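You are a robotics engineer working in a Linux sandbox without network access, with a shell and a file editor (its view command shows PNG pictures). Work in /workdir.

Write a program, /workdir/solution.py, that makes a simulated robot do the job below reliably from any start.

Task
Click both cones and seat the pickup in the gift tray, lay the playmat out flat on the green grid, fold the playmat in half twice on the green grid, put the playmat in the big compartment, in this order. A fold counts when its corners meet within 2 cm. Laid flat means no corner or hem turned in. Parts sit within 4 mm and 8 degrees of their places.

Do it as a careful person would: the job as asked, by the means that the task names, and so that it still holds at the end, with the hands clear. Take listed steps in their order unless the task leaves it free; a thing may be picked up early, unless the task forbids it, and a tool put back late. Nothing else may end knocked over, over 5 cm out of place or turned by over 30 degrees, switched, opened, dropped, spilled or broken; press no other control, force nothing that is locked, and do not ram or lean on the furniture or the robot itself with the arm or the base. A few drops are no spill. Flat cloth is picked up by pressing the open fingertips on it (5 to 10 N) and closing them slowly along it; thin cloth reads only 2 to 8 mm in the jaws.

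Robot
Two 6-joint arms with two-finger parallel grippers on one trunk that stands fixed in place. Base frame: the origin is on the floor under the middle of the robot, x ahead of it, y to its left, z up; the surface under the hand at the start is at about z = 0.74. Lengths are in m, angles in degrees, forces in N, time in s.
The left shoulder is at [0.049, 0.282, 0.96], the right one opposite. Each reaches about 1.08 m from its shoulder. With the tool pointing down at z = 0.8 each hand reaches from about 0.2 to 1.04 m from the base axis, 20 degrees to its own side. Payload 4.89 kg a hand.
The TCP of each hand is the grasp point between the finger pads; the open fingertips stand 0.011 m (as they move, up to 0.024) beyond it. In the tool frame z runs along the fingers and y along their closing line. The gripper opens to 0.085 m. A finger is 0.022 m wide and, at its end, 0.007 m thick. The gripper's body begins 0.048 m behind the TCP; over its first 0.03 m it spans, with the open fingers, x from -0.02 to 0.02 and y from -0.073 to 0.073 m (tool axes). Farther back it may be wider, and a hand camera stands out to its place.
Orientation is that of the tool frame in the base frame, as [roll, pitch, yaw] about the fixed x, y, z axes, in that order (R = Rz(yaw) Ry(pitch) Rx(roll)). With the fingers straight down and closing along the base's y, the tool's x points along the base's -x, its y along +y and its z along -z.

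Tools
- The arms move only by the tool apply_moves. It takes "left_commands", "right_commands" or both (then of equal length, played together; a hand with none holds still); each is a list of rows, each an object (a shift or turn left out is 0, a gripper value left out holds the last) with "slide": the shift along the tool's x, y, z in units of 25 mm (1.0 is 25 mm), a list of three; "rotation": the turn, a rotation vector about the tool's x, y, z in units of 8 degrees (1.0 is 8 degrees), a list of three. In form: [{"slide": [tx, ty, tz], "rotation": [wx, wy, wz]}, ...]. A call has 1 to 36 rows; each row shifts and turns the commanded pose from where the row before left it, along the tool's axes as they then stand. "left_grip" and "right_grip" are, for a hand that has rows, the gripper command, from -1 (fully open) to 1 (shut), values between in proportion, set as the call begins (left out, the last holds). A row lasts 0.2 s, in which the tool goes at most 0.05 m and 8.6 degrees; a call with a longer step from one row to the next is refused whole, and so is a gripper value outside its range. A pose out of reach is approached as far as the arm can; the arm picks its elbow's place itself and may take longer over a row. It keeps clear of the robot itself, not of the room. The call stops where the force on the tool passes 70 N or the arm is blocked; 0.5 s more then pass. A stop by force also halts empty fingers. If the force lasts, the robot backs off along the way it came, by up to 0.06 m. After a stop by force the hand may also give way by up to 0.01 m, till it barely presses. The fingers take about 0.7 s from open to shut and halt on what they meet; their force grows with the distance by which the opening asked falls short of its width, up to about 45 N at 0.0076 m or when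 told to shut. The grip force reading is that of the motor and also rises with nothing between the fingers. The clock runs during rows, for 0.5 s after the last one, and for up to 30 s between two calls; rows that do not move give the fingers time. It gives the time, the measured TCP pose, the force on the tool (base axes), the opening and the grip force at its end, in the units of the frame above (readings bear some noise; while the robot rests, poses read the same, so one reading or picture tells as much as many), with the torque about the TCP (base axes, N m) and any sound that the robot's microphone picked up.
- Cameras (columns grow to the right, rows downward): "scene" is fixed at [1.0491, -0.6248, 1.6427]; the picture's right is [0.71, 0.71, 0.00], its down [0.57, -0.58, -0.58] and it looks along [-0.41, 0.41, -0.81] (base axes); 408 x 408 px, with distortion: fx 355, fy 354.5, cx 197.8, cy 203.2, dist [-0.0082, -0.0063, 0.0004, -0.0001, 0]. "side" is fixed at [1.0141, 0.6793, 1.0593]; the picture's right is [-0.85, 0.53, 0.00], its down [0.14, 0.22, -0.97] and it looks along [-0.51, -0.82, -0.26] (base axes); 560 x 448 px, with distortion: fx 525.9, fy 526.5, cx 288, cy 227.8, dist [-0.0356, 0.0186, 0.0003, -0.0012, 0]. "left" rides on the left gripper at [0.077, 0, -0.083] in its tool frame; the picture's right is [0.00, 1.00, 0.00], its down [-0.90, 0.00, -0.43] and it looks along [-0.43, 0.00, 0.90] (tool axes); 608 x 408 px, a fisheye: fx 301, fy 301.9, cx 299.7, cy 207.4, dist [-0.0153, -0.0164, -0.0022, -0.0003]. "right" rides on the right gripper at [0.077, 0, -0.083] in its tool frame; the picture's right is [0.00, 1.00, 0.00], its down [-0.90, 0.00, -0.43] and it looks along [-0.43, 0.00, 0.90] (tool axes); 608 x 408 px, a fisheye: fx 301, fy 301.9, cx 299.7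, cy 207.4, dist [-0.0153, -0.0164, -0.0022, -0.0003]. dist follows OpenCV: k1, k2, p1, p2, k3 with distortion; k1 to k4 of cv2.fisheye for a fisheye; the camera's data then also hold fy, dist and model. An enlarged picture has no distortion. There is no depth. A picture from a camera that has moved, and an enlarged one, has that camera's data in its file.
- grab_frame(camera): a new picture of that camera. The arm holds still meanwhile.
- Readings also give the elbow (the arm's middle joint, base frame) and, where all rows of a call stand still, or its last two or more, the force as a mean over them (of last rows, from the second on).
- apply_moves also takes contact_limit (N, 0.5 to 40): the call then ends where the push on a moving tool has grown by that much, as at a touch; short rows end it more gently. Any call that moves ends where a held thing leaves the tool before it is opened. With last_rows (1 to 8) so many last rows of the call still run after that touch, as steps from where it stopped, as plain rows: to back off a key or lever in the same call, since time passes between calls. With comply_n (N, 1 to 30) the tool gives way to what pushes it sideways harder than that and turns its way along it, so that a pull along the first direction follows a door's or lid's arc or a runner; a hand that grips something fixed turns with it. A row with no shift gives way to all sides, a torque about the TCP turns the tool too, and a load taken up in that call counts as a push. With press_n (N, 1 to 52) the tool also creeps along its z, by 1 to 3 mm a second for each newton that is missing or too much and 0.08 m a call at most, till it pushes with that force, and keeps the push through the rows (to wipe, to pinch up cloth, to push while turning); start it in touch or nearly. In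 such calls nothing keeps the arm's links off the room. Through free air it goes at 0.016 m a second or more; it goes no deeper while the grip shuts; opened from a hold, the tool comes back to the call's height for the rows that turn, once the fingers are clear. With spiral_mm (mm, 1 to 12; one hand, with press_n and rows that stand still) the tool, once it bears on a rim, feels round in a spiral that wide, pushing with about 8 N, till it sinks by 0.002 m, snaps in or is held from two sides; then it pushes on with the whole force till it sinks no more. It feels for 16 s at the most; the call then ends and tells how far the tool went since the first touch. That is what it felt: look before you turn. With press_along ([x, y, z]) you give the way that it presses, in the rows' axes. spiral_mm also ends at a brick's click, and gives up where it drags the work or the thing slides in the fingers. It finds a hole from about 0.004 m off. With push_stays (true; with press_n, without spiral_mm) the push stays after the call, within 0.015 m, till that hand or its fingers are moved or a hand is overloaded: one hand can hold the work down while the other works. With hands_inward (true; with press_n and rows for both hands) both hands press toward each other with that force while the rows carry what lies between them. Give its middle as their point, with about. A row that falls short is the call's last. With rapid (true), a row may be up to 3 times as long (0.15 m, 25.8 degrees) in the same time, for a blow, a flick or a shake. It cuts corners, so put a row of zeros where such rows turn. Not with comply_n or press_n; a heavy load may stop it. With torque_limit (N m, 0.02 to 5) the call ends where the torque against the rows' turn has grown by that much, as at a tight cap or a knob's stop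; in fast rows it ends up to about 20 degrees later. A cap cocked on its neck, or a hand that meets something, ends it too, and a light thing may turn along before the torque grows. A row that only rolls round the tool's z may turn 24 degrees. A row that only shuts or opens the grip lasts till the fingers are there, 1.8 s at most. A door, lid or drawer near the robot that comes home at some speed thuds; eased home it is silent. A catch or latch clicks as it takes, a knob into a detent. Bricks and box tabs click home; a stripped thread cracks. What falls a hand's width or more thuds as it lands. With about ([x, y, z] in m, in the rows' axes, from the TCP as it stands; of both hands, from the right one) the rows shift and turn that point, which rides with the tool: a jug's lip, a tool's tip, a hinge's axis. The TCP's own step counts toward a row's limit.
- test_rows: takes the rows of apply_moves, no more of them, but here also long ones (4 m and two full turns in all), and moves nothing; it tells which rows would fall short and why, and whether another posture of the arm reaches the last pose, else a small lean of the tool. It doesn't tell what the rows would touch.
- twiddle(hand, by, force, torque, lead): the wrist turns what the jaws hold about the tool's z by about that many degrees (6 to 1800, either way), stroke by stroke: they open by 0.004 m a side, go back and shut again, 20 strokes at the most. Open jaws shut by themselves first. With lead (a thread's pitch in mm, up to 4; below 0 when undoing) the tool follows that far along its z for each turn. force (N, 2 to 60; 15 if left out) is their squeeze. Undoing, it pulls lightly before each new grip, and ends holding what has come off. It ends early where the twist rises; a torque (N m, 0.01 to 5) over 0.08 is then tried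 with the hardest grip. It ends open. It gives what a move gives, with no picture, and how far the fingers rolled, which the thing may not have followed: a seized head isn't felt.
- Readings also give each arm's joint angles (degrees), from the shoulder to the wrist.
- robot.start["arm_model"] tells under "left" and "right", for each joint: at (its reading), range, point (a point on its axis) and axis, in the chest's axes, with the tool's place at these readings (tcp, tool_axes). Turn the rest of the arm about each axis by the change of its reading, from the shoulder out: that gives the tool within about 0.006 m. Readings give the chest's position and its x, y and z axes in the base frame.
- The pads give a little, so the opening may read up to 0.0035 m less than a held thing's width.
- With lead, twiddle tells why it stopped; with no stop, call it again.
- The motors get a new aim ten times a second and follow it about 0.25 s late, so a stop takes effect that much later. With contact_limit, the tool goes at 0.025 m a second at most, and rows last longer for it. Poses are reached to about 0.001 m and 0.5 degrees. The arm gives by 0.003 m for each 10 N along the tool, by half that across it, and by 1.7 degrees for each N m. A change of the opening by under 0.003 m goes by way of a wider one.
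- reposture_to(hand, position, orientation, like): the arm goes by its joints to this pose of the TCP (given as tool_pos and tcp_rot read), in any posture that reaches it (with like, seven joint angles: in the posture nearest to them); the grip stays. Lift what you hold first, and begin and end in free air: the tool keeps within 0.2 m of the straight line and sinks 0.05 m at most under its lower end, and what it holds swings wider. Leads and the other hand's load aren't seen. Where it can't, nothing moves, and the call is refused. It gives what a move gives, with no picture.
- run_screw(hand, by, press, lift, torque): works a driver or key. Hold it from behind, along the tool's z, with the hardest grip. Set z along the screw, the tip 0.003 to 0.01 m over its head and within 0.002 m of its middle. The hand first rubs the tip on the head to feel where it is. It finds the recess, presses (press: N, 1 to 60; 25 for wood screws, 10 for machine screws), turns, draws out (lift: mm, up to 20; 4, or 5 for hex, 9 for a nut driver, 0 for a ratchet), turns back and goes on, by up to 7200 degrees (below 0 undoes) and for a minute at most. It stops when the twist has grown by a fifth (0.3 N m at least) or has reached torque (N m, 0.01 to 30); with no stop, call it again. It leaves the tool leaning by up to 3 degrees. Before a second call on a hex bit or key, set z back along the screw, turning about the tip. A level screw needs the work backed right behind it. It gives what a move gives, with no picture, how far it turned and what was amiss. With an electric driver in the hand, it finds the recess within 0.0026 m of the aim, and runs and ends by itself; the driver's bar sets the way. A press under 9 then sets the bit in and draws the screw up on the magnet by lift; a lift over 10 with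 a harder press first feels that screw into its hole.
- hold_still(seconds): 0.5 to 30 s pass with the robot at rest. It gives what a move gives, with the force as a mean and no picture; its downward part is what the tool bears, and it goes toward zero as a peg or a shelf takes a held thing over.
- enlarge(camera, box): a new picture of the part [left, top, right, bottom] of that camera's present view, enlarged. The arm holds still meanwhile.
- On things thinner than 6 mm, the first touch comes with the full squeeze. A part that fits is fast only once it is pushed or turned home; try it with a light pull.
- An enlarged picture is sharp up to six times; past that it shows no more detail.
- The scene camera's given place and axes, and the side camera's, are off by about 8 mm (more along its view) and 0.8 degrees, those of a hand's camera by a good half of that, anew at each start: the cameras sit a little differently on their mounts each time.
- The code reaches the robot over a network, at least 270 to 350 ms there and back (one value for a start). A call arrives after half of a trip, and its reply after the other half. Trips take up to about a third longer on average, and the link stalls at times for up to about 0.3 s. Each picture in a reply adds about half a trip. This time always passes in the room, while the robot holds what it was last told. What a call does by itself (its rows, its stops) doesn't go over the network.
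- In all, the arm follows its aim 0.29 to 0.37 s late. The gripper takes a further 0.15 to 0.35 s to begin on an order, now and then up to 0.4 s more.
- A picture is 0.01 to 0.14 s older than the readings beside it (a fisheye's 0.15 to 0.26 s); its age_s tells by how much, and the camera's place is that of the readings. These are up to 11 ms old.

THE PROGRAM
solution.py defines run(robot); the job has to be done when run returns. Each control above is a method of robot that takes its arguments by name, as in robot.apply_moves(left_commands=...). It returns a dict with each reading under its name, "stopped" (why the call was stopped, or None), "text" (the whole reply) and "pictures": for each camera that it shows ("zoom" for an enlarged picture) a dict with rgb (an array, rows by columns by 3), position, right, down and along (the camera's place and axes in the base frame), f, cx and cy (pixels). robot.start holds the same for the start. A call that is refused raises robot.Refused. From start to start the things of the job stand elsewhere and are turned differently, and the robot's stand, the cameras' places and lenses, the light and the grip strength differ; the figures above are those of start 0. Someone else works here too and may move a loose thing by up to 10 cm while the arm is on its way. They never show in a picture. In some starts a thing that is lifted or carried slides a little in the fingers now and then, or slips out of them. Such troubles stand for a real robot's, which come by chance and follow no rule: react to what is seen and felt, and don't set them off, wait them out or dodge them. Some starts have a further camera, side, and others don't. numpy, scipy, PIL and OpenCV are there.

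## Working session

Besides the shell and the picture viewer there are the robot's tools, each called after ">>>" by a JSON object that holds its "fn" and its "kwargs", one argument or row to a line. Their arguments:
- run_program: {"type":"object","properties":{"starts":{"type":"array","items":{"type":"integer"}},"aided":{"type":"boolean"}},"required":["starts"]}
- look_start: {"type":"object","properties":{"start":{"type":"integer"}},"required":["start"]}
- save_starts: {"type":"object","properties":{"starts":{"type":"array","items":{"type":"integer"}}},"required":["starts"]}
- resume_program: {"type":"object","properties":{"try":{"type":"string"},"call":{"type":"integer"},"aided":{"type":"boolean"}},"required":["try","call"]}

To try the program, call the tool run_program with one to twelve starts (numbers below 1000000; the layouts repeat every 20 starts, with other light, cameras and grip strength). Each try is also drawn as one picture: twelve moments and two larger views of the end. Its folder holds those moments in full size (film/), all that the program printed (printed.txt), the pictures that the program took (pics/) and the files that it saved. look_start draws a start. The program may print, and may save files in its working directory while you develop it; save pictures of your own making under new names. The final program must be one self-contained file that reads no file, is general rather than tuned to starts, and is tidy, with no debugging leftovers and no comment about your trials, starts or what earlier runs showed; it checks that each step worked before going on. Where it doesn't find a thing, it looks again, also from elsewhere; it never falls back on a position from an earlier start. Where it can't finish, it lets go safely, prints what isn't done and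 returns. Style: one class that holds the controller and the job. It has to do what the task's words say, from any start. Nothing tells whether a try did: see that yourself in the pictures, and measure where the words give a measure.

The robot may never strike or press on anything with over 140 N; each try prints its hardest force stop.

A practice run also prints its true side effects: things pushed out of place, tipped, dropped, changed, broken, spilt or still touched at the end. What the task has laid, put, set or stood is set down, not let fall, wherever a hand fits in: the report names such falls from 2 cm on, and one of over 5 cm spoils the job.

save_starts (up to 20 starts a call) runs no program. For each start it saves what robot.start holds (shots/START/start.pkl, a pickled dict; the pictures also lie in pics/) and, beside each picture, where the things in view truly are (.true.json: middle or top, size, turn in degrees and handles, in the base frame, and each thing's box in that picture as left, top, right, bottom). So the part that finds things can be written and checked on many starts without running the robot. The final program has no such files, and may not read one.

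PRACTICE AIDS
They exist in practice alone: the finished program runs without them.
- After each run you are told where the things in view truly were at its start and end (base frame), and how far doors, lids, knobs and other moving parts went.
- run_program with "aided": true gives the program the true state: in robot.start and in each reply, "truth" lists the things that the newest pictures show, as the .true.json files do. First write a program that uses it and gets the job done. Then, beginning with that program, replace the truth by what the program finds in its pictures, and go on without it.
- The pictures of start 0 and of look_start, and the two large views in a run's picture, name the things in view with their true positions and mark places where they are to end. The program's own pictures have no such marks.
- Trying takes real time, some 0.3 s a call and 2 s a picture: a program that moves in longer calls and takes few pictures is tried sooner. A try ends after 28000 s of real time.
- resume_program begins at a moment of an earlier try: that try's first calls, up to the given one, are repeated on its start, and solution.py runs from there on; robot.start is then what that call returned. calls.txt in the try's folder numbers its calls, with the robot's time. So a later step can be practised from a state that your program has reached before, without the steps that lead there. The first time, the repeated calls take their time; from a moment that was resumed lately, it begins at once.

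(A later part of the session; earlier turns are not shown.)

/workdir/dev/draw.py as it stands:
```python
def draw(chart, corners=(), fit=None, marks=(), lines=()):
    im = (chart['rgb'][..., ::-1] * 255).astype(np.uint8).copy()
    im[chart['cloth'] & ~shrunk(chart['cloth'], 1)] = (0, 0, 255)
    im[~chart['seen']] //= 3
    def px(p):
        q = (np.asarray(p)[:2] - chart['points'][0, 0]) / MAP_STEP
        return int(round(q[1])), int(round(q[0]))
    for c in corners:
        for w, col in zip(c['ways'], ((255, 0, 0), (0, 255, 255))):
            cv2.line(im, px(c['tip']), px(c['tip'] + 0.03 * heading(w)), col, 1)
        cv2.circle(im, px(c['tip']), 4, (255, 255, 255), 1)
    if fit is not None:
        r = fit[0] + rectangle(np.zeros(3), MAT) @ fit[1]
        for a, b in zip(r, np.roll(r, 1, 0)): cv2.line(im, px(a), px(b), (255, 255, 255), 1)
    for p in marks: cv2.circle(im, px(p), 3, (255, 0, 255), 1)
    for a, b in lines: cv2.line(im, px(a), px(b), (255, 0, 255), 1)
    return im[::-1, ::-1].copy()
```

```bash
cd /workdir; wc -l src/*.py dev/tail.py dev/draw.py dev/e40.py; cat dev/build.sh; cat src/a_head.py src/b_motion.py
```

```text
   335 src/a_head.py
   248 src/b_motion.py
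   214 src/c_survey.py
   387 src/d_parts.py
   100 src/e_matview.py
   621 src/f_mat.py
   195 dev/tail.py
    17 dev/draw.py
    42 dev/e40.py
  2159 total
#!/bin/bash
cd /workdir; cat src/[a-y]_*.py dev/tail.py dev/draw.py "$@" > solution.py; python3 -m py_compile solution.py
"""Packs the road gift set: cones and pickup into the gift tray, then the playmat, laid flat and folded twice.

Hand poses are vectors [x, y, z, yaw, tilt_x, tilt_y]: fingers down, turned by yaw about the vertical and then
tilted by the rotation vector (tilt_x, tilt_y, 0).  At yaw 0 the jaws close along y and the camera looks ahead.
"""
import itertools
import math

import cv2
import numpy as np
from scipy import ndimage
from scipy.optimize import least_squares
from scipy.spatial.transform import Rotation

HANDS = ('left', 'right')
SIDE = {'left': 1, 'right': -1}
TABLE = 0.74
TRAVEL = TABLE + 0.14
OPEN = 0.085

GRID = np.array([0.42, 0.46])
GRID_CELLS = (8, 9)
GRID_MARGIN = 0.01      # From the grid to the table's near edge.
TRAY = np.array([0.24, 0.31])
TRAY_RIM = 0.035
TRAY_WALL = 0.003
INSERT_TOP = TABLE + 0.030
INSERT_Y = -0.1135
INSERT_DEPTH = 0.077
PEG_X = 0.0778
PEG_HEIGHT = 0.011
POCKET = np.array([0.070, 0.036])
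POCKET_DEPTH = 0.008
COMPARTMENT = np.array([0.234, 0.227])
COMPARTMENT_Y = 0.038
TRAY_FLOOR = 0.004

MAT = np.array([0.355, 0.297])
LAYER = 0.002
MAP_STEP = 0.001

SHUT_TIP = 0.024
PINCH = 0.044           # Opening with which cloth is pinched up.
PINCH_DEPTH = 0.020     # From the hem to the middle of the pinch, so that the outer finger stands just off the cloth.
PINCH_INSET = 0.024     # From a corner along the hem to the middle of the pinch.
HEM_LEAD = 0.026        # How far ahead of the fingertips a pinched hem comes to lie.
HANG = 0.385            # Height from which the mat hangs free.

# Hue range (degrees), least saturation and least value of each colour.
COLOURS = {
    'orange': (9, 36, 0.42, 0.22),
    'shaded orange': (2, 36, 0.33, 0.06),
    'yellow': (38, 75, 0.28, 0.28),
    'lime': (75, 132, 0.17, 0.15),
    'road': (190, 275, 0.07, 0.18),
    'teal': (138, 180, 0.20, 0.18),
    'blue': (195, 235, 0.42, 0.15),
    'bluish': (200, 232, 0.20, 0.30),
}


def ring(radius, z, count=48):
    a = np.linspace(0, 2 * math.pi, count, endpoint=False)
    return np.stack([radius * np.cos(a), radius * np.sin(a), np.full(count, z)], 1)


def block(xs, ys, zs):
    return np.array(list(itertools.product(xs, ys, zs)), float)


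# Points whose convex hull is the outline of a thing, in its own frame (origin under its middle).
CONE = np.vstack([ring(0.0129, 0.0005), ring(0.0129, 0.003), ring(0.0035, 0.039)])
CONE_TAPER = 0.31
ROOF = block((-0.0054, 0.0106), (-0.0121, 0.0121), (0.0268,))
PICKUP = np.vstack([block((-0.0321, 0.0321), (-0.0137, 0.0137), (0.006, 0.013)),
                    block((-0.0319, -0.008), (-0.0129, 0.0129), (0.0215,)), ROOF])
SHAPE = {'cone': CONE, 'pickup': PICKUP}
TRAY_BOX = block((-TRAY[0] / 2, TRAY[0] / 2), (-TRAY[1] / 2, TRAY[1] / 2), (0.0, TRAY_RIM))


def toppled(points, turn, tip):
    """A model turned about the vertical, tipped toward its +x and laid on the ground with its middle over the origin."""
    points = Rotation.from_euler('zy', [turn, tip], degrees=True).apply(points)
    return points - [*(points.min(0) + points.max(0))[:2] / 2, points[:, 2].min()]


FALLEN = {'cone': [toppled(CONE, 0, 104.6)],
          'pickup': [toppled(PICKUP, *way) for way in ((90, 90), (-90, 90), (90, 180), (0, 90), (180, 90))]}


def heading(degrees):
    return np.array([math.cos(math.radians(degrees)), math.sin(math.radians(degrees))])


def bearing(vector):
    return math.degrees(math.atan2(vector[1], vector[0]))


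def turned(points, degrees):
    c, s = heading(degrees)
    return np.asarray(points, float) @ np.array([[c, s], [-s, c]])


def wrap(degrees, period=360):
    return (degrees + period / 2) % period - period / 2


def norm(vector):
    return np.linalg.norm(vector, axis=-1)


def cross(a, b):
    return a[..., 0] * b[..., 1] - a[..., 1] * b[..., 0]


def rectangle(frame, size):
    """Corners, counter-clockwise, of a rectangle whose middle and turn are frame = (x, y, yaw)."""
    return frame[:2] + turned(np.array([[-1, -1], [1, -1], [1, 1], [-1, 1]]) * np.asarray(size) / 2, frame[2])


def outside(frame, size, points):
    """How far points lie outside such a rectangle (below 0 inside it)."""
    d = np.abs(turned(np.asarray(points)[..., :2] - frame[:2], -frame[2])) - np.asarray(size) / 2
    return norm(np.maximum(d, 0)) + np.minimum(d.max(-1), 0)


def spin(yaw):
    return Rotation.from_euler('z', yaw, degrees=True)


def pose(xy, z, yaw=0.0, tilt=(0.0, 0.0)):
    return np.array([xy[0], xy[1], z, yaw, tilt[0], tilt[1]], float)


def attitude(p):
    return Rotation.from_rotvec([p[4], p[5], 0], degrees=True) * Rotation.from_euler('yz', [180, p[3]], degrees=True)


def pose_of(position, turn):
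    fingers = turn.apply([0, 0, 1])
    axis = np.cross([0, 0, -1], fingers)
    tilt = axis / max(norm(axis), 1e-9) * math.degrees(math.atan2(norm(axis), -fingers[2]))
    upright = Rotation.from_rotvec(-tilt, degrees=True) * turn
    return np.array([*position, bearing(upright.apply([-1, 0, 0])), *tilt[:2]])


def leaning(p, way, degrees):
    """An upright pose leant about its shut fingertips, so that the fingers point toward a compass direction."""
    x, y = heading(way)
    leant = p + [0, 0, 0, 0, degrees * y, -degrees * x]
    leant[:3] += attitude(p).apply([0, 0, SHUT_TIP]) - attitude(leant).apply([0, 0, SHUT_TIP])
    return leant


def slanted(tip, way, side, lean, splay=0, opening=0):
    """A pose whose jaws close across a hem that faces away from a direction, with the camera on one side (1: left).

    The fingers point in that direction by lean and toward the other side by splay; tip places the rear fingertip.
    """
    x, y = heading(way)
    upright = attitude(leaning(pose((0, 0), 0, way - 90 * side), way - 90 * side, splay))
    turn = Rotation.from_rotvec(lean * np.array([y, -x, 0]), degrees=True) * upright
    return pose_of(tip - turn.apply([0, -side * opening / 2, tip_length(opening)]), turn)


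def tip_length(width):
    """How far the fingertips stand beyond the TCP at this opening."""
    return SHUT_TIP - 0.013 * (max(width - 0.01, 0) / 0.075) ** 2


def gripper_blocks(width):
    """Convex pieces, in the tool frame, that cover the gripper at this opening."""
    tip, half = tip_length(width), width / 2
    pieces = [block((-0.02, 0.02), (-0.03, 0.03), (-0.048, -0.06))]
    for side in (-1, 1):
        pad = np.vstack([block((-0.0115, 0.0115), (half - 0.0005, half + 0.009), (tip + 0.0005,)),
                         block((-0.0115, 0.0115), (half - 0.0005, half + 0.016), (tip - 0.02, tip - 0.04))])
        links = np.vstack([block((-0.018, 0.018), (half, half + 0.02), (tip - 0.036,)),
                           block((-0.012, 0.012), (half + 0.034,), (tip - 0.04,)),
                           block((-0.018, 0.018), (0.008, 0.045), (-0.06,))])
        pieces += [pad * [1, side, 1], links * [1, side, 1]]
    return pieces


def gripper_balls(p):
    """Middles and radii of balls that cover the gripper, its camera and the wrist at this pose."""
    balls = np.array([(0, 0.02, 0.01, 0.012), (0, -0.02, 0.01, 0.012), (0, 0.038, -0.035, 0.024), (0, -0.038, -0.035, 0.024),
                      (0.08, 0, -0.09, 0.028), (-0.046, 0, -0.115, 0.022),
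                      *[(0, 0, -back, 0.043) for back in (0.07, 0.11, 0.15, 0.19, 0.24, 0.27)]])
    return p[:3] + attitude(p).apply(balls[:, :3]), balls[:, 3]


def project(pic, points):
    x, y, z = np.moveaxis((np.asarray(points, float) - pic['position']) @ pic['axes'], -1, 0)
    if pic['dist'] is None:
        scale = 1 / np.maximum(z, 1e-6)
    else:
        r = np.hypot(x, y) + 1e-12
        angle = np.arctan2(r, z)
        scale = np.where(angle < 1.03, angle * np.polyval([*pic['dist'][::-1], 1], angle ** 2), 1e3) / r
    return np.stack([x, y], -1) * scale[..., None] * pic['focus'] + pic['centre']


def on_plane(pic, pixels, z=TABLE):
    """Where the rays of these pixels meet the level plane at height z."""
    xy = (np.asarray(pixels, float) - pic['centre']) / pic['focus']
    if pic['dist'] is not None:
        bent = angle = norm(xy) + 1e-12
        for _ in range(6):
            angle = bent / np.polyval([*pic['dist'][::-1], 1], angle ** 2)
        xy = xy * (np.tan(np.minimum(angle, 1.5)) / bent)[..., None]
    rays = np.concatenate([xy, np.ones_like(xy[..., :1])], -1) @ pic['axes'].T
    return pic['position'][:2] + rays[..., :2] * ((z - pic['position'][2]) / np.minimum(rays[..., 2], -1e-3))[..., None]


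def at_height(xy, z):
    xy = np.asarray(xy, float)
    return np.concatenate([xy[..., :2], np.full(xy.shape[:-1] + (1,), z)], -1)


def lattice(frame, size, step):
    """Table points that cover a rectangle, as an array [along its x, along its y, 2]."""
    u, v = (np.arange(-round(s / step / 2), round(s / step / 2) + 1) * step for s in size)
    return frame[:2] + turned(np.stack(np.meshgrid(u, v, indexing='ij'), -1), frame[2])


def sample(pic, image, points):
    uv = project(pic, points).astype(np.float32)
    return cv2.remap(image.astype(np.float32), uv[..., 0], uv[..., 1], cv2.INTER_LINEAR)


def colour(pic, name):
    low, high, saturation, value = COLOURS[name]
    h, s, v = np.moveaxis(pic['hsv'], -1, 0)
    return (h > low) & (h < high) & (s > saturation) & (v > value)


def disc(radius):
    return cv2.getStructuringElement(cv2.MORPH_ELLIPSE, (2 * int(radius) + 1,) * 2)


def grown(mask, radius):
    return cv2.dilate(mask.astype(np.uint8), disc(radius)) > 0


def shrunk(mask, radius):
    return cv2.erode(mask.astype(np.uint8), disc(radius)) > 0


def cleaned(mask, radius):
    return grown(shrunk(mask, radius), radius)


def patches(mask, gap, least):
    """The parts of a mask that lie over gap pixels apart and have at least so many pixels, largest first."""
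    labels, count = ndimage.label(grown(mask, gap / 2))
    sizes = np.bincount(labels[mask], minlength=count + 1)
    return [mask & (labels == k) for k in np.argsort(-sizes) if k and sizes[k] >= least]


def outline(mask):
    contours, _ = cv2.findContours(mask.astype(np.uint8), cv2.RETR_EXTERNAL, cv2.CHAIN_APPROX_NONE)
    return np.vstack([c[:, 0] for c in contours]).astype(float)


def read(chart, name, points):
    """A chart's mask at these table points."""
    index = np.clip(np.round((points - chart['points'][0, 0]) / MAP_STEP).astype(int), 0, np.array(chart[name].shape) - 1)
    return chart[name][index[..., 0], index[..., 1]]


def rim_of(chart, mask):
    """The outline of a patch of a chart, counter-clockwise, as table points one map step apart."""
    rim = chart['points'][0, 0] + outline(mask)[:, ::-1] * MAP_STEP
    if cross(rim, np.roll(rim, -1, 0)).sum() < 0:
        rim = rim[::-1]
    rim = ndimage.gaussian_filter1d(rim, 1.5, axis=0, mode='wrap')
    run = np.append(0, np.cumsum(norm(np.diff(rim, axis=0))))
    return np.stack([np.interp(np.arange(0, run[-1], MAP_STEP), run, values) for values in rim.T], 1)


def silhouette(pic, points):
    mask = np.zeros(pic['rgb'].shape[:2], np.uint8)
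    pixels = project(pic, points)
    pixels = pixels[np.abs(pixels).max(1) < 2e4]
    if len(pixels) > 2:
        cv2.fillConvexPoly(mask, cv2.convexHull(pixels.round().astype(np.int32)), 1)
    return mask > 0


def fit_outline(pic, shapes, place, turn, free, noise=0.0004):
    """Shifts and turns a model till its convex outlines match those of the masks in shapes = [(mask, points)].

    free lists the degrees of freedom: 0 to 2 shift along, 3 to 5 turn about, the model's own axes.
    Gives the place, the turn and the mean misfit in metres.
    """
    eye, level = pic['position'], place[2]
    ways = ring(1, 0, 72)[:, :2].T
    seen, clear = [], []
    for mask, _ in shapes:
        pixels = outline(mask)
        extents = on_plane(pic, pixels, level) @ ways
        u, v = pixels[extents.argmax(0)].astype(int).T
        seen.append(extents.max(0))
        clear.append(~pic['hidden'][v, u])
    clear = np.concatenate(clear)

    def moved(values):
        step = np.zeros(6)
        step[list(free)] = values
        return place + turn.apply(step[:3]), turn * Rotation.from_rotvec(step[3:] * 20)

    def misfit(values):
        p, r = moved(values)
        rays = [r.apply(points) + p - eye for _, points in shapes]
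        excess = np.concatenate([((eye[:2] + ray[:, :2] * ((level - eye[2]) / ray[:, 2:])) @ ways).max(0) - extent
                                 for ray, extent in zip(rays, seen)]) / noise
        return np.append(np.where(clear, excess, np.minimum(excess, 0)), values * 30)

    values = np.zeros(len(free))
    for loss in ('soft_l1', 'cauchy'):
        values = least_squares(misfit, values, loss=loss, x_scale=0.001, max_nfev=40).x
    errors = np.minimum(np.abs(misfit(values)[:len(clear)]), 15) * noise
    return *moved(values), errors.sum() / clear.sum() if clear.mean() > 0.3 else 1.0


def yaw_of(turn):
    return bearing(turn.apply([1, 0, 0]))


def require(condition, problem):
    if not condition:
        raise RuntimeError(problem)


class GiftSetPacker:
    """The controller of both arms and their cameras, and the job that they do."""

    def __init__(self, robot):
        self.robot = robot
        self.reading = robot.start
        self.mount = {hand: np.zeros(6) for hand in HANDS}
        self.gain = {hand: np.ones(3) for hand in HANDS}
        self.camera = {}
        chest = np.array(robot.start['chest position'])
        self.base = {hand: chest + robot.start['arm_model'][hand]['point'][0] for hand in HANDS}
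        self.aim = {hand: self.measured(hand) for hand in HANDS}
        self.slipped = False
        self.grid = None
        self.tray = None
        self.loose = {}
        self.seated = []
        self.room = None
        self.clutter = None

    # ------------------------------------------------------------------ arms

    def measured(self, hand):
        turn = Rotation.from_euler('xyz', self.reading[hand + '_tcp_rot'], degrees=True)
        now = pose_of(self.reading[hand + '_tool_pos'], turn)
        now[3] = self.easiest_yaw(hand, now) + wrap(now[3] - self.easiest_yaw(hand, now))
        return now

    def width(self, hand):
        return self.reading[hand + '_gripper_width']

    def wrist(self, hand, p):
        """Where the wrist's middle joint is at this pose, and the level direction of the arm's plane."""
        fingers = attitude(p).apply([0, 0, 1])
        flange = p[:3] - 0.242 * fingers
        span = flange - self.base[hand]
        ahead = np.append(heading(bearing(span) + SIDE[hand] * math.degrees(math.asin(min(0.134 / norm(span[:2]), 1)))), 0)
        link = np.cross(fingers, [-ahead[1], ahead[0], 0])
        return flange - 0.1 * link / norm(link), ahead

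    def slack(self, hand, p):
        """How much farther the arm could stretch at this pose (below 0: out of reach)."""
        joint, ahead = self.wrist(hand, p)
        span = joint - self.base[hand]
        return 0.812 - math.hypot(span @ ahead, span[2])

    def easiest_yaw(self, hand, p):
        return bearing(p[:2] - self.base[hand][:2]) + 10 * SIDE[hand]

    def can_turn(self, hand, p):
        return abs(p[3] - self.easiest_yaw(hand, p)) < 160

    def eased(self, hand, p):
        """The pose with the fingers leaning, about their tips, away from the arm's base as far as the reach needs."""
        for lean in range(0, 41, 2):
            eased = leaning(p, bearing(p[:2] - self.base[hand][:2]), lean)
            if self.slack(hand, eased) > 0.012:
                break
        return eased

    def within_reach(self, hand, p):
        """The pose drawn toward the arm's base as far as the reach needs."""
        p = p.copy()
        while self.slack(hand, p) < 0.01:
            p[:2] += 0.02 * (self.base[hand][:2] - p[:2])
        return p

    def clearance(self, poses):
        """The gap between the two hands and wrists at these poses (hand -> pose)."""
        balls = []
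        for hand, p in poses.items():
            middles, radii = gripper_balls(p)
            joint, ahead = self.wrist(hand, p)
            outward = SIDE[hand] * np.array([-ahead[1], ahead[0], 0])
            links = [(joint + middles[-2]) / 2, joint - 0.02 * outward, joint + 0.04 * outward, joint + 0.1 * outward]
            balls.append((np.vstack([middles, links]), np.append(radii, [0.043] * 4)))
        (a, r), (b, s) = balls
        return (norm(a[:, None] - b) - r[:, None] - s).min()

    def margin(self, steps):
        """The least room, in reach and between the hands, over a list of poses (hand -> pose); below 0 they can't be taken."""
        room = [self.slack(hand, p) if self.can_turn(hand, p) else -1 for step in steps for hand, p in step.items()]
        return min(room + [self.clearance(step) for step in steps if len(step) == 2])

    def rows(self, hand, path):
        """The rows that take a hand from its present aim through these poses."""
        return [{'slide': (attitude(a).inv().apply(b[:3] - a[:3]) / 0.025).tolist(),
                 'rotation': ((attitude(a).inv() * attitude(b)).as_rotvec(degrees=True) / 8).round(9).tolist()}
                for a, b in zip([self.aim[hand], *path], path)]

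    def reachable(self, steps):
        """Whether the arms can go through a list of poses (hand -> pose) without meeting the robot itself."""
        commands = {hand + '_commands': self.rows(hand, [step[hand] for step in steps]) for hand in steps[0]}
        return self.margin(steps) > 0 and 'fall short' not in self.robot.test_rows(**commands)['text']

    def send(self, paths, grips=None, **options):
        """Plays one call: paths holds for each hand the poses at which its rows end."""
        for hand, path in paths.items():
            options[hand + '_commands'] = self.rows(hand, path)
            if grips and hand in grips:
                options[hand + '_grip'] = float(np.clip(1 - 2 * grips[hand] / OPEN, -1, 1))
        self.reading = self.robot.apply_moves(**options)
        arrived = not self.reading['stopped']
        self.slipped = not arrived and 'left the tool' in self.reading['stopped']
        if self.slipped:
            self.log('SLIP', self.reading['stopped'])
            self.reading = dict(self.robot.hold_still(seconds=0.8), stopped=self.reading['stopped'])
        for hand, path in paths.items():
            now = self.measured(hand)
            lost = self.reading['stopped'] or 'press_n' in options or norm(now[:3] - path[-1][:3]) > 0.025
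            self.aim[hand] = now if lost else path[-1]
            arrived = arrived and not lost
            if lost and not self.reading['stopped'] and 'press_n' not in options: self.say('SHORT %s' % path[-1].round(3), hand)
        return arrived

    def move(self, routes, speed=0.22, grips=None, settle=0, **options):
        """Takes the hands together through their waypoints (routes: hand -> poses); tells whether they got there."""
        paths = {hand: [] for hand in routes}
        here = {hand: self.aim[hand] for hand in routes}
        for leg in zip(*routes.values()):
            goal = dict(zip(routes, leg))
            change = [goal[hand] - here[hand] for hand in routes]
            count = max(math.ceil(max(norm(d[:3]) / (0.2 * speed), (abs(d[3]) + norm(d[4:])) / 8.4, 1e-6)) for d in change)
            for hand in routes:
                paths[hand] += list(np.linspace(here[hand], goal[hand], count + 1)[1:])
            here = goal
        paths = {hand: path + path[-1:] * settle for hand, path in paths.items()}
        for first in range(0, len(next(iter(paths.values()))), 36):
            if not self.send({hand: path[first:first + 36] for hand, path in paths.items()}, grips, **options):
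                return False
            grips = None
        if settle >= 2:
            self.aim.update({hand: self.measured(hand) for hand in routes})
        return True

    def follow(self, steps, **options):
        """Takes the hands through a list of poses (hand -> pose)."""
        return self.move({hand: [step[hand] for step in steps] for hand in steps[0]}, **options)

    def go(self, hand, *route, grip=None, **options):
        return self.move({hand: route}, grips=None if grip is None else {hand: grip}, **options)

    def home_in(self, hand, goal):
        """A short, exact move: goes on till the measured place is within half a millimetre of the goal."""
        for _ in range(3):
            self.go(hand, goal, speed=0.06, settle=2)
            if norm(self.measured(hand)[:2] - goal[:2]) < 0.0005:
                break

    def heard(self, sound):
        return any(line.startswith('heard') and sound in line for line in self.reading['text'].splitlines())

    def raised(self, hand, by):
        return self.aim[hand] + [0, 0, by, 0, 0, 0]

    def rest(self, hands, rows=1, grip=None, **options):
        grips = None if grip is None else dict.fromkeys(hands, grip)
        return self.send({hand: [self.aim[hand]] * rows for hand in hands}, grips, **options)

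    def route(self, hand, goal, height=TRAVEL):
        """Waypoints to a goal: up to a safe height, across and down."""
        up, over = self.aim[hand].copy(), goal.copy()
        up[2], over[2] = max(up[2], height), max(over[2], height)
        return [up, over, goal]

    def travel(self, goals, height=TRAVEL, **options):
        """Takes hands over all things to their goals (hand -> pose); a lone hand first has the other make way."""
        if len(goals) == 1:
            self.make_way(*next(iter(goals.items())))
        for _ in range(3):
            if self.move({hand: self.route(hand, goal, height) for hand, goal in goals.items()}, **options) or self.slipped:
                return
        require(False, 'an arm could not get where it had to go')

    def parking(self, hand):
        return pose((0.42, 0.50 * SIDE[hand]), TABLE + 0.28)

    def make_way(self, hand, goal):
        other = 'left' if hand == 'right' else 'right'
        farthest = min(SIDE[hand] * goal[1], SIDE[hand] * self.aim[hand][1])
        if SIDE[hand] * self.aim[other][1] > farthest - 0.36:
            aside = self.parking(other)
            aside[1] = SIDE[other] * max(0.50, 0.38 - farthest)
            self.go(other, *self.route(other, aside))

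    def feel_down(self, hand, depth, force=3.0, speed=0.02):
        """Lowers the hand by depth at the most; tells whether it touched something on the way."""
        self.go(hand, self.raised(hand, -depth), speed=speed, contact_limit=force)
        return bool(self.reading['stopped'])

    # --------------------------------------------------------------- cameras

    def mounted(self, pic, mount):
        """The picture with its camera's place corrected by a shift and turn in the camera's own axes."""
        return dict(pic, position=pic['given_position'] + pic['given_axes'] @ mount[:3],
                    axes=pic['given_axes'] @ Rotation.from_rotvec(mount[3:]).as_matrix())

    def develop(self, hand, raw):
        rgb = np.clip(raw['rgb'] * (self.gain[hand] / 255), 0, 1).astype(np.float32)
        fisheye = raw.get('model') == 'fisheye'
        pic = {'hand': hand, 'rgb': rgb,
               'hsv': cv2.cvtColor(cv2.GaussianBlur(rgb, (0, 0), 0.7), cv2.COLOR_RGB2HSV),
               'given_position': np.array(raw['position'], float),
               'given_axes': Rotation.from_matrix(np.stack([raw['right'], raw['down'], raw['along']], 1)).as_matrix(),
               'focus': np.array([raw['f'], raw.get('fy', raw['f'])]), 'centre': np.array([raw['cx'], raw['cy']]),
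               'dist': np.array(raw['dist']) if fisheye else None}
        pic = self.mounted(pic, self.mount[hand])
        pic['hidden'] = self.hidden(hand, pic)
        return pic

    def hidden(self, hand, pic):
        """The pixels in which the gripper, or the edge of the view, may hide something."""
        mask = np.ones(pic['rgb'].shape[:2], bool)
        mask[2:-2, 2:-2] = False
        if pic['dist'] is not None:
            v, u = np.indices(mask.shape)
            mask[np.hypot(u - pic['centre'][0], v - pic['centre'][1]) > 0.96 * pic['focus'][0]] = True
        now = self.measured(hand)
        for piece in gripper_blocks(self.width(hand)):
            points = np.vstack([piece + (other - piece) * share for other in piece for share in (0, 0.25, 0.5)])
            mask |= silhouette(pic, now[:3] + attitude(now).apply(points))
        return grown(mask, 4)

    def look(self, hand):
        return self.develop(hand, self.robot.grab_frame(camera=hand)['pictures'][hand])

    def zoom(self, hand, point, radius):
        """An enlarged picture of what lies within radius of a point."""
        now, view = self.measured(hand), self.mounted(self.camera[hand], self.mount[hand])
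        view.update(position=now[:3] + attitude(now).apply(view['position']), axes=attitude(now).as_matrix() @ view['axes'])
        half = float(np.clip(view['focus'][0] * radius / norm(point - view['position']), 40, 170))
        u, v = np.clip(project(view, point), half, view['size'] - half)
        reply = self.robot.enlarge(camera=hand, box=[int(u - half), int(v - half), int(u + half), int(v + half)])
        return self.develop(hand, reply['pictures']['zoom'])

    def set_up_cameras(self):
        """Notes how each camera rides on its hand, and sets its colour gains so that the table top comes out grey."""
        table = at_height(lattice(np.array([0.75, 0, 0]), (0.5, 1.6), 0.005), TABLE)
        for hand in HANDS:
            pic = self.develop(hand, self.robot.start['pictures'][hand])
            rgb = sample(pic, pic['rgb'], table)[sample(pic, pic['hidden'], table) == 0]
            white = np.median(rgb[rgb.min(1) >= np.percentile(rgb.min(1), 75)], 0)
            self.gain[hand] = white.min() / white
            back = attitude(self.aim[hand]).inv()
            self.camera[hand] = {'given_position': back.apply(pic['given_position'] - self.aim[hand][:3]),
                                 'given_axes': back.as_matrix() @ pic['given_axes'], 'size': np.array(pic['rgb'].shape[1::-1]),
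                                 **{key: pic[key] for key in ('focus', 'centre', 'dist')}}
        return [self.develop(hand, self.robot.start['pictures'][hand]) for hand in HANDS]
```

```bash
cd /workdir; cat src/c_survey.py
```

```text
    # ---------------------------------------------------------------- survey

    def find_grid(self, pics):
        """Middle and turn of the green grid, from its colour."""
        points = lattice(np.array([0.7, 0, 0]), (1.0, 1.6), 0.004)
        green = np.any([sample(pic, colour(pic, 'teal'), at_height(points, TABLE)) > 0.5 for pic in pics], 0)
        found = patches(grown(shrunk(green, 2), 2), 6, 2000)
        if not found:
            return None
        middle, size, yaw = cv2.minAreaRect(points[found[0]].astype(np.float32))
        if abs(wrap(yaw, 180)) > 45:
            size, yaw = size[::-1], yaw + 90
        return np.array([*middle, wrap(yaw, 180)]) if np.abs(size - GRID).max() < 0.04 else None

    def grid_marks(self, pic):
        """Points on the grid's inner lines, as rows of: pixel, the grid axis across the line, the line's offset."""
        step = 0.0005
        points = at_height(lattice(self.grid, GRID, step), TABLE)
        green = shrunk(sample(pic, colour(pic, 'teal'), points) > 0.5, 6)
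        light = np.log(sample(pic, pic['rgb'].sum(-1), points) + 0.05)
        marks = []
        for axis, cells in enumerate(GRID_CELLS):
            flip = (lambda a: a.swapaxes(0, axis))
            ridge, usable, where = -ndimage.gaussian_filter(flip(light), (2, 5), order=(2, 0)), flip(green), flip(points)
            for line, j in itertools.product(range(1, cells), range(30, ridge.shape[1] - 30, 24)):
                first = round((len(ridge) - 1) * line / cells) - 36
                profile = ridge[first:first + 73, j]
                i = int(np.argmax(profile))
                if usable[first:first + 73, j].all() and 0 < i < 72 and profile[i] > 5 * np.median(np.abs(profile)):
                    a, b, c = profile[i - 1:i + 2]
                    p, q = where[first + i, j], where[first + i + 1, j]
                    marks.append([*project(pic, p + (q - p) * (a - c) / (a - 2 * b + c) / 2), axis,
                                  (line / cells - 0.5) * GRID[axis]])
        return np.array(marks).reshape(-1, 4)

    def calibrate(self, pics):
        """Finds both cameras' true mounts and the grid's place, such that all views agree on the grid's lines."""
        marks = [self.grid_marks(pic) for pic in pics]

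        def misfit(x):
            errors = [x[:12] / np.tile([0.004] * 3 + [0.008] * 3, 2) * 0.3]
            for pic, m in zip(pics, marks):
                view = self.mounted(pic, x[6 * HANDS.index(pic['hand']):][:6])
                local = turned(on_plane(view, m[:, :2]) - x[12:14], -x[14] * 100)
                errors.append((np.where(m[:, 2] == 0, local[:, 0], local[:, 1]) - m[:, 3]) * 1000)
            return np.concatenate(errors)

        fit = least_squares(misfit, np.r_[np.zeros(12), self.grid / [1, 1, 100]], loss='soft_l1', f_scale=0.3, x_scale=0.01)
        self.mount = {'left': fit.x[:6], 'right': fit.x[6:12]}
        self.grid = fit.x[12:] * [1, 1, 100]
        self.log('calib', [len(m) for m in marks], np.median(np.abs(fit.fun)).round(3), (fit.x[:12] * 1000).round(1), self.grid.round(4))
        good = [pic['hand'] for pic, m in zip(pics, marks) if len(m) > 40]
        return np.median(np.abs(fit.fun)) < 0.5 and all(good.count(hand) >= 3 for hand in HANDS)

    def sweep(self, stops):
        """Pictures from both hands at each stop (x, the left hand's y, the right hand's y, z, the left hand's yaw)."""
        pics = []
        for x, left, right, z, yaw in stops:
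            goals = {'left': pose((x, left), z, yaw), 'right': pose((x, right), z, -yaw)}
            self.travel({hand: self.within_reach(hand, goal) for hand, goal in goals.items()}, settle=1, grips=dict.fromkeys(HANDS, OPEN))
            pics += [self.look(hand) for hand in HANDS]
        return pics

    def survey(self):
        """Finds the grid, calibrates the cameras on it, and finds the gift tray and the parts."""
        pics = self.set_up_cameras()
        for stop in [(0.52, 0.25, -0.25, TABLE + 0.36, 0), (0.65, 0.2, -0.2, TABLE + 0.36, 0), None]:
            self.grid = self.find_grid(pics)
            if self.grid is not None:
                break
            require(stop, 'the green grid was not found')
            pics += self.sweep([stop])
        x, y = self.grid[:2]
        for stops in ([(x, y + 0.17, y - 0.17, TABLE + 0.22, -75), (x - 0.12, y + 0.28, y - 0.24, TABLE + 0.33, 0),
                       (x + 0.02, y + 0.2, y - 0.2, TABLE + 0.22, 40)],
                      [(x - 0.05, y + 0.36, y + 0.02, TABLE + 0.25, -30), (x - 0.05, y - 0.02, y - 0.36, TABLE + 0.25, -30)]):
            pics += self.sweep(stops)
            calibrated = self.calibrate(pics)
            if calibrated:
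                break
        require(calibrated, 'the hand cameras could not be calibrated on the grid')
        return [self.mounted(pic, self.mount[pic['hand']]) for pic in pics]

    def search(self, find):
        """Looks over the table from more and more places till find(pictures) gives something."""
        x, y = self.grid[:2]
        pics = []
        for stop in [(x - 0.08, y + 0.22, y - 0.22, TABLE + 0.33, 0), (x - 0.1, y + 0.45, y - 0.45, TABLE + 0.3, 0),
                     (x + 0.08, y + 0.2, y - 0.2, TABLE + 0.25, 0), (x, y + 0.3, y - 0.3, TABLE + 0.25, -70)]:
            pics += self.sweep([stop])
            found = find(pics)
            if found is not None:
                return found
        return None

    def spot_tray(self, pics):
        """Middle and turn of the gift tray from its blue outline; its -y end is the one with the white insert."""
        fits = []
        for pic in pics:
            for body in patches(colour(pic, 'blue') & ~pic['hidden'], 1, 1500)[:2]:
                mask = ndimage.binary_propagation(body, np.ones((3, 3)), (body | colour(pic, 'bluish')) & ~shrunk(pic['hidden'], 1))
                middle, size, yaw = cv2.minAreaRect(on_plane(pic, outline(mask), TABLE + 0.02).astype(np.float32))
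                if min(size) < 0.18 or max(size) > 0.45:
                    continue
                for start in (yaw, yaw + 90):
                    place, turn, misfit = fit_outline(pic, [(mask, TRAY_BOX)], at_height(middle, TABLE), spin(start), (0, 1, 5), 0.001)
                    frame = np.array([*place[:2], yaw_of(turn)])
                    ends = [sample(pic, mask, at_height(lattice(np.r_[self.in_tray((0, y), frame), frame[2]], (0.2, 0.04), 0.005), INSERT_TOP)).mean()
                            for y in (INSERT_Y, -INSERT_Y)]
                    if abs(ends[0] - ends[1]) > 0.4:
                        fits.append((misfit, frame + [0, 0, 180 * (ends[0] > ends[1])]))
        misfit, frame = min(fits, key=lambda fit: fit[0], default=(1, None))
        return frame if misfit < 0.005 else None

    def in_tray(self, local, frame=None):
        frame = self.tray if frame is None else frame
        return frame[:2] + turned(local, frame[2])

    def compartment(self):
        return np.r_[self.in_tray((0, COMPARTMENT_Y)), self.tray[2]]

    def fit_insert(self, pic, frame):
        """Refines the tray's frame on the seams and the inner edge of the white insert; None if they don't show."""
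        step, inner = 0.00025, INSERT_Y + INSERT_DEPTH / 2
        across = np.arange(-0.006, 0.006, step)
        probes = [((side * POCKET[0] / 2, INSERT_Y + y), 0) for side in (-1, 1) for y in (-0.028, -0.025, -0.022, 0.022, 0.026, 0.03, 0.034)]
        probes += [((x, inner), 1) for x in np.arange(-0.1, 0.101, 0.01)]
        behind = turned(pic['position'][:2] - frame[:2], -frame[2])[1] > inner
        hits = []
        for local, axis in probes:
            level = TABLE + TRAY_FLOOR if axis and behind else INSERT_TOP
            line = local + across[:, None] * np.eye(2)[axis]
            strip = line[:, None] + np.linspace(-0.001, 0.001, 5)[:, None] * np.eye(2)[1 - axis]
            red = np.log(sample(pic, pic['rgb'][..., 0], at_height(self.in_tray(strip, frame), level)).mean(1) + 0.05)
            signal = ndimage.gaussian_filter1d(red, 2, order=2 - axis, mode='nearest') * (-1 if axis else 1)
            i = int(np.argmax(signal))
            if 3 < i < len(line) - 4 and red[:4].min() > math.log(0.3) and signal[i] > (0.04 if axis else 0.004) and (axis or red[-4:].min() > math.log(0.3)):
                hits.append((self.in_tray(line[i], frame), axis, local[axis]))
        axes = [axis for _, axis, _ in hits]
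        if axes.count(0) < 4 or axes.count(1) < 6:
            return None

        def misfit(x):
            return [(turned(point - x[:2], -x[2])[axis] - offset) * 1000 for point, axis, offset in hits]

        fit = least_squares(misfit, frame, loss='cauchy', f_scale=0.3, x_scale=[0.001, 0.001, 0.3])
        agree = np.abs(fit.fun) < 0.6
        self.log('insert', fit.x.round(4), axes.count(0), axes.count(1), agree.mean().round(2))
        return fit.x if all(agree[np.array(axes) == axis].sum() >= 4 for axis in (0, 1)) and agree.mean() > 0.6 else None

    def toy_blue(self, pic):
        """The pixels that may show the pickup's body: blue ones, and in the blue compartment those unlike its floor."""
        opening = rectangle(self.compartment(), COMPARTMENT - 0.008)
        opening = np.linspace(opening, np.roll(opening, 1, 0), 8).reshape(-1, 2)
        floor = silhouette(pic, at_height(opening, TABLE + TRAY_FLOOR)) & silhouette(pic, at_height(opening, TABLE + TRAY_RIM)) & ~pic['hidden']
        blue = colour(pic, 'blue')
        if (floor & blue).sum() < 1000:
            return blue
        shade = cv2.GaussianBlur(pic['rgb'], (0, 0), 0.7) / np.percentile(pic['rgb'][floor & blue], 60, axis=0)
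        odd = floor & ((shade[..., 1] > 1.17) | (shade[..., 2] < 0.45) | (shade[..., 2] > 1.2 * shade[..., 0] + 0.15))
        return odd | (blue & ~ndimage.binary_propagation(floor & blue, mask=blue))

    def part_masks(self, pic, kind, scale):
        """Patches of a picture that may be a cone or the pickup, as lists of masks; scale is in pixels a metre."""
        if kind == 'cone':
            lime = grown(colour(pic, 'lime') & (pic['hsv'][..., 1] > 0.3), 0.004 * scale)
            masks = patches(colour(pic, 'orange'), 0.012 * scale, 8e-5 * scale ** 2)
            return [[m] for m in masks if (m & lime).sum() < 0.5 * m.sum() and np.median(pic['hsv'][m][:, 0]) > 12]
        blue, yellow = self.toy_blue(pic), colour(pic, 'yellow')
        roofs = patches(shrunk(yellow, 1) & grown(blue, 0.012 * scale), 0.002 * scale, 5e-5 * scale ** 2)
        bodies = [body for body in patches(blue | yellow, 0.004 * scale, 4e-4 * scale ** 2) if (body & blue).any()]
        return [[body, *[grown(roof, 2) & yellow for roof in roofs if (body & roof).any()][:1]] for body in bodies]

    def fit_part(self, pic, kind, masks, level=TABLE, free_height=False):
        """Place, turn and misfit of a cone or the pickup that stands upright at about this level."""
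        middle, size, yaw = cv2.minAreaRect(on_plane(pic, outline(masks[0]), level + 0.012).astype(np.float32))
        if max(size) > 0.12 or (kind == 'pickup' and len(masks) < 2):
            return at_height(middle, level), spin(0), 1.0
        free = (0, 1, 2) if free_height else (0, 1)
        if kind == 'cone':
            return fit_outline(pic, [(masks[0], CONE)], at_height(middle, level), spin(0), free)
        yaw += 90 * (size[0] < size[1])
        return min((fit_outline(pic, list(zip(masks, (PICKUP, ROOF))), at_height(middle, level), spin(start), free + (5,))
                    for start in (yaw, yaw + 180)), key=lambda fit: fit[2])

    def fit_fallen(self, pic, kind, mask, level=TABLE):
        """Place, turn (its top points along x), misfit and model of a cone or the pickup that has fallen over."""
        middle, size, yaw = cv2.minAreaRect(on_plane(pic, outline(mask), level + 0.012).astype(np.float32))
        if not 0.02 < max(size) < 0.12:
            return at_height(middle, level), spin(0), 1.0, None
        yaw += 90 * ((size[0] < size[1]) == (kind == 'cone'))
        return min(((*fit_outline(pic, [(mask, model)], at_height(middle, level), spin(yaw + flip), (0, 1, 5)), model)
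                    for model in FALLEN[kind] for flip in (0, 180)), key=lambda fit: fit[2])

    def spot_parts(self, pics, kind):
        """Where loose cones or pickups stand or lie, best seen first."""
        sightings = []
        for pic in pics:
            scale = pic['focus'][0] / (pic['position'][2] - TABLE) * 0.7
            for masks in self.part_masks(pic, kind, scale):
                place, _, misfit = self.fit_part(pic, kind, masks)
                if misfit > 0.003:
                    place, _, misfit, _ = self.fit_fallen(pic, kind, masks[0])
                    misfit += 0.001
                slant = norm(place[:2] - pic['position'][:2]) / (pic['position'][2] - TABLE)
                packed = any(norm(on_plane(pic, outline(masks[0]), INSERT_TOP + 0.01).mean(0) - self.slot(x)) < 0.025 for x in self.seated)
                if misfit < 0.003 and slant < 1.3 and -0.25 < place[0] - self.grid[0] < 0.4 and not packed:
                    sightings.append((misfit + 0.001 * slant, place[:2]))
        found = []
        for score, place in sorted(sightings, key=lambda s: s[0]):
            if all(norm(place - other) > 0.024 for other in found):
                found.append(place)
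                self.log('spot', kind, place.round(3), round(score, 4))
        return found
```

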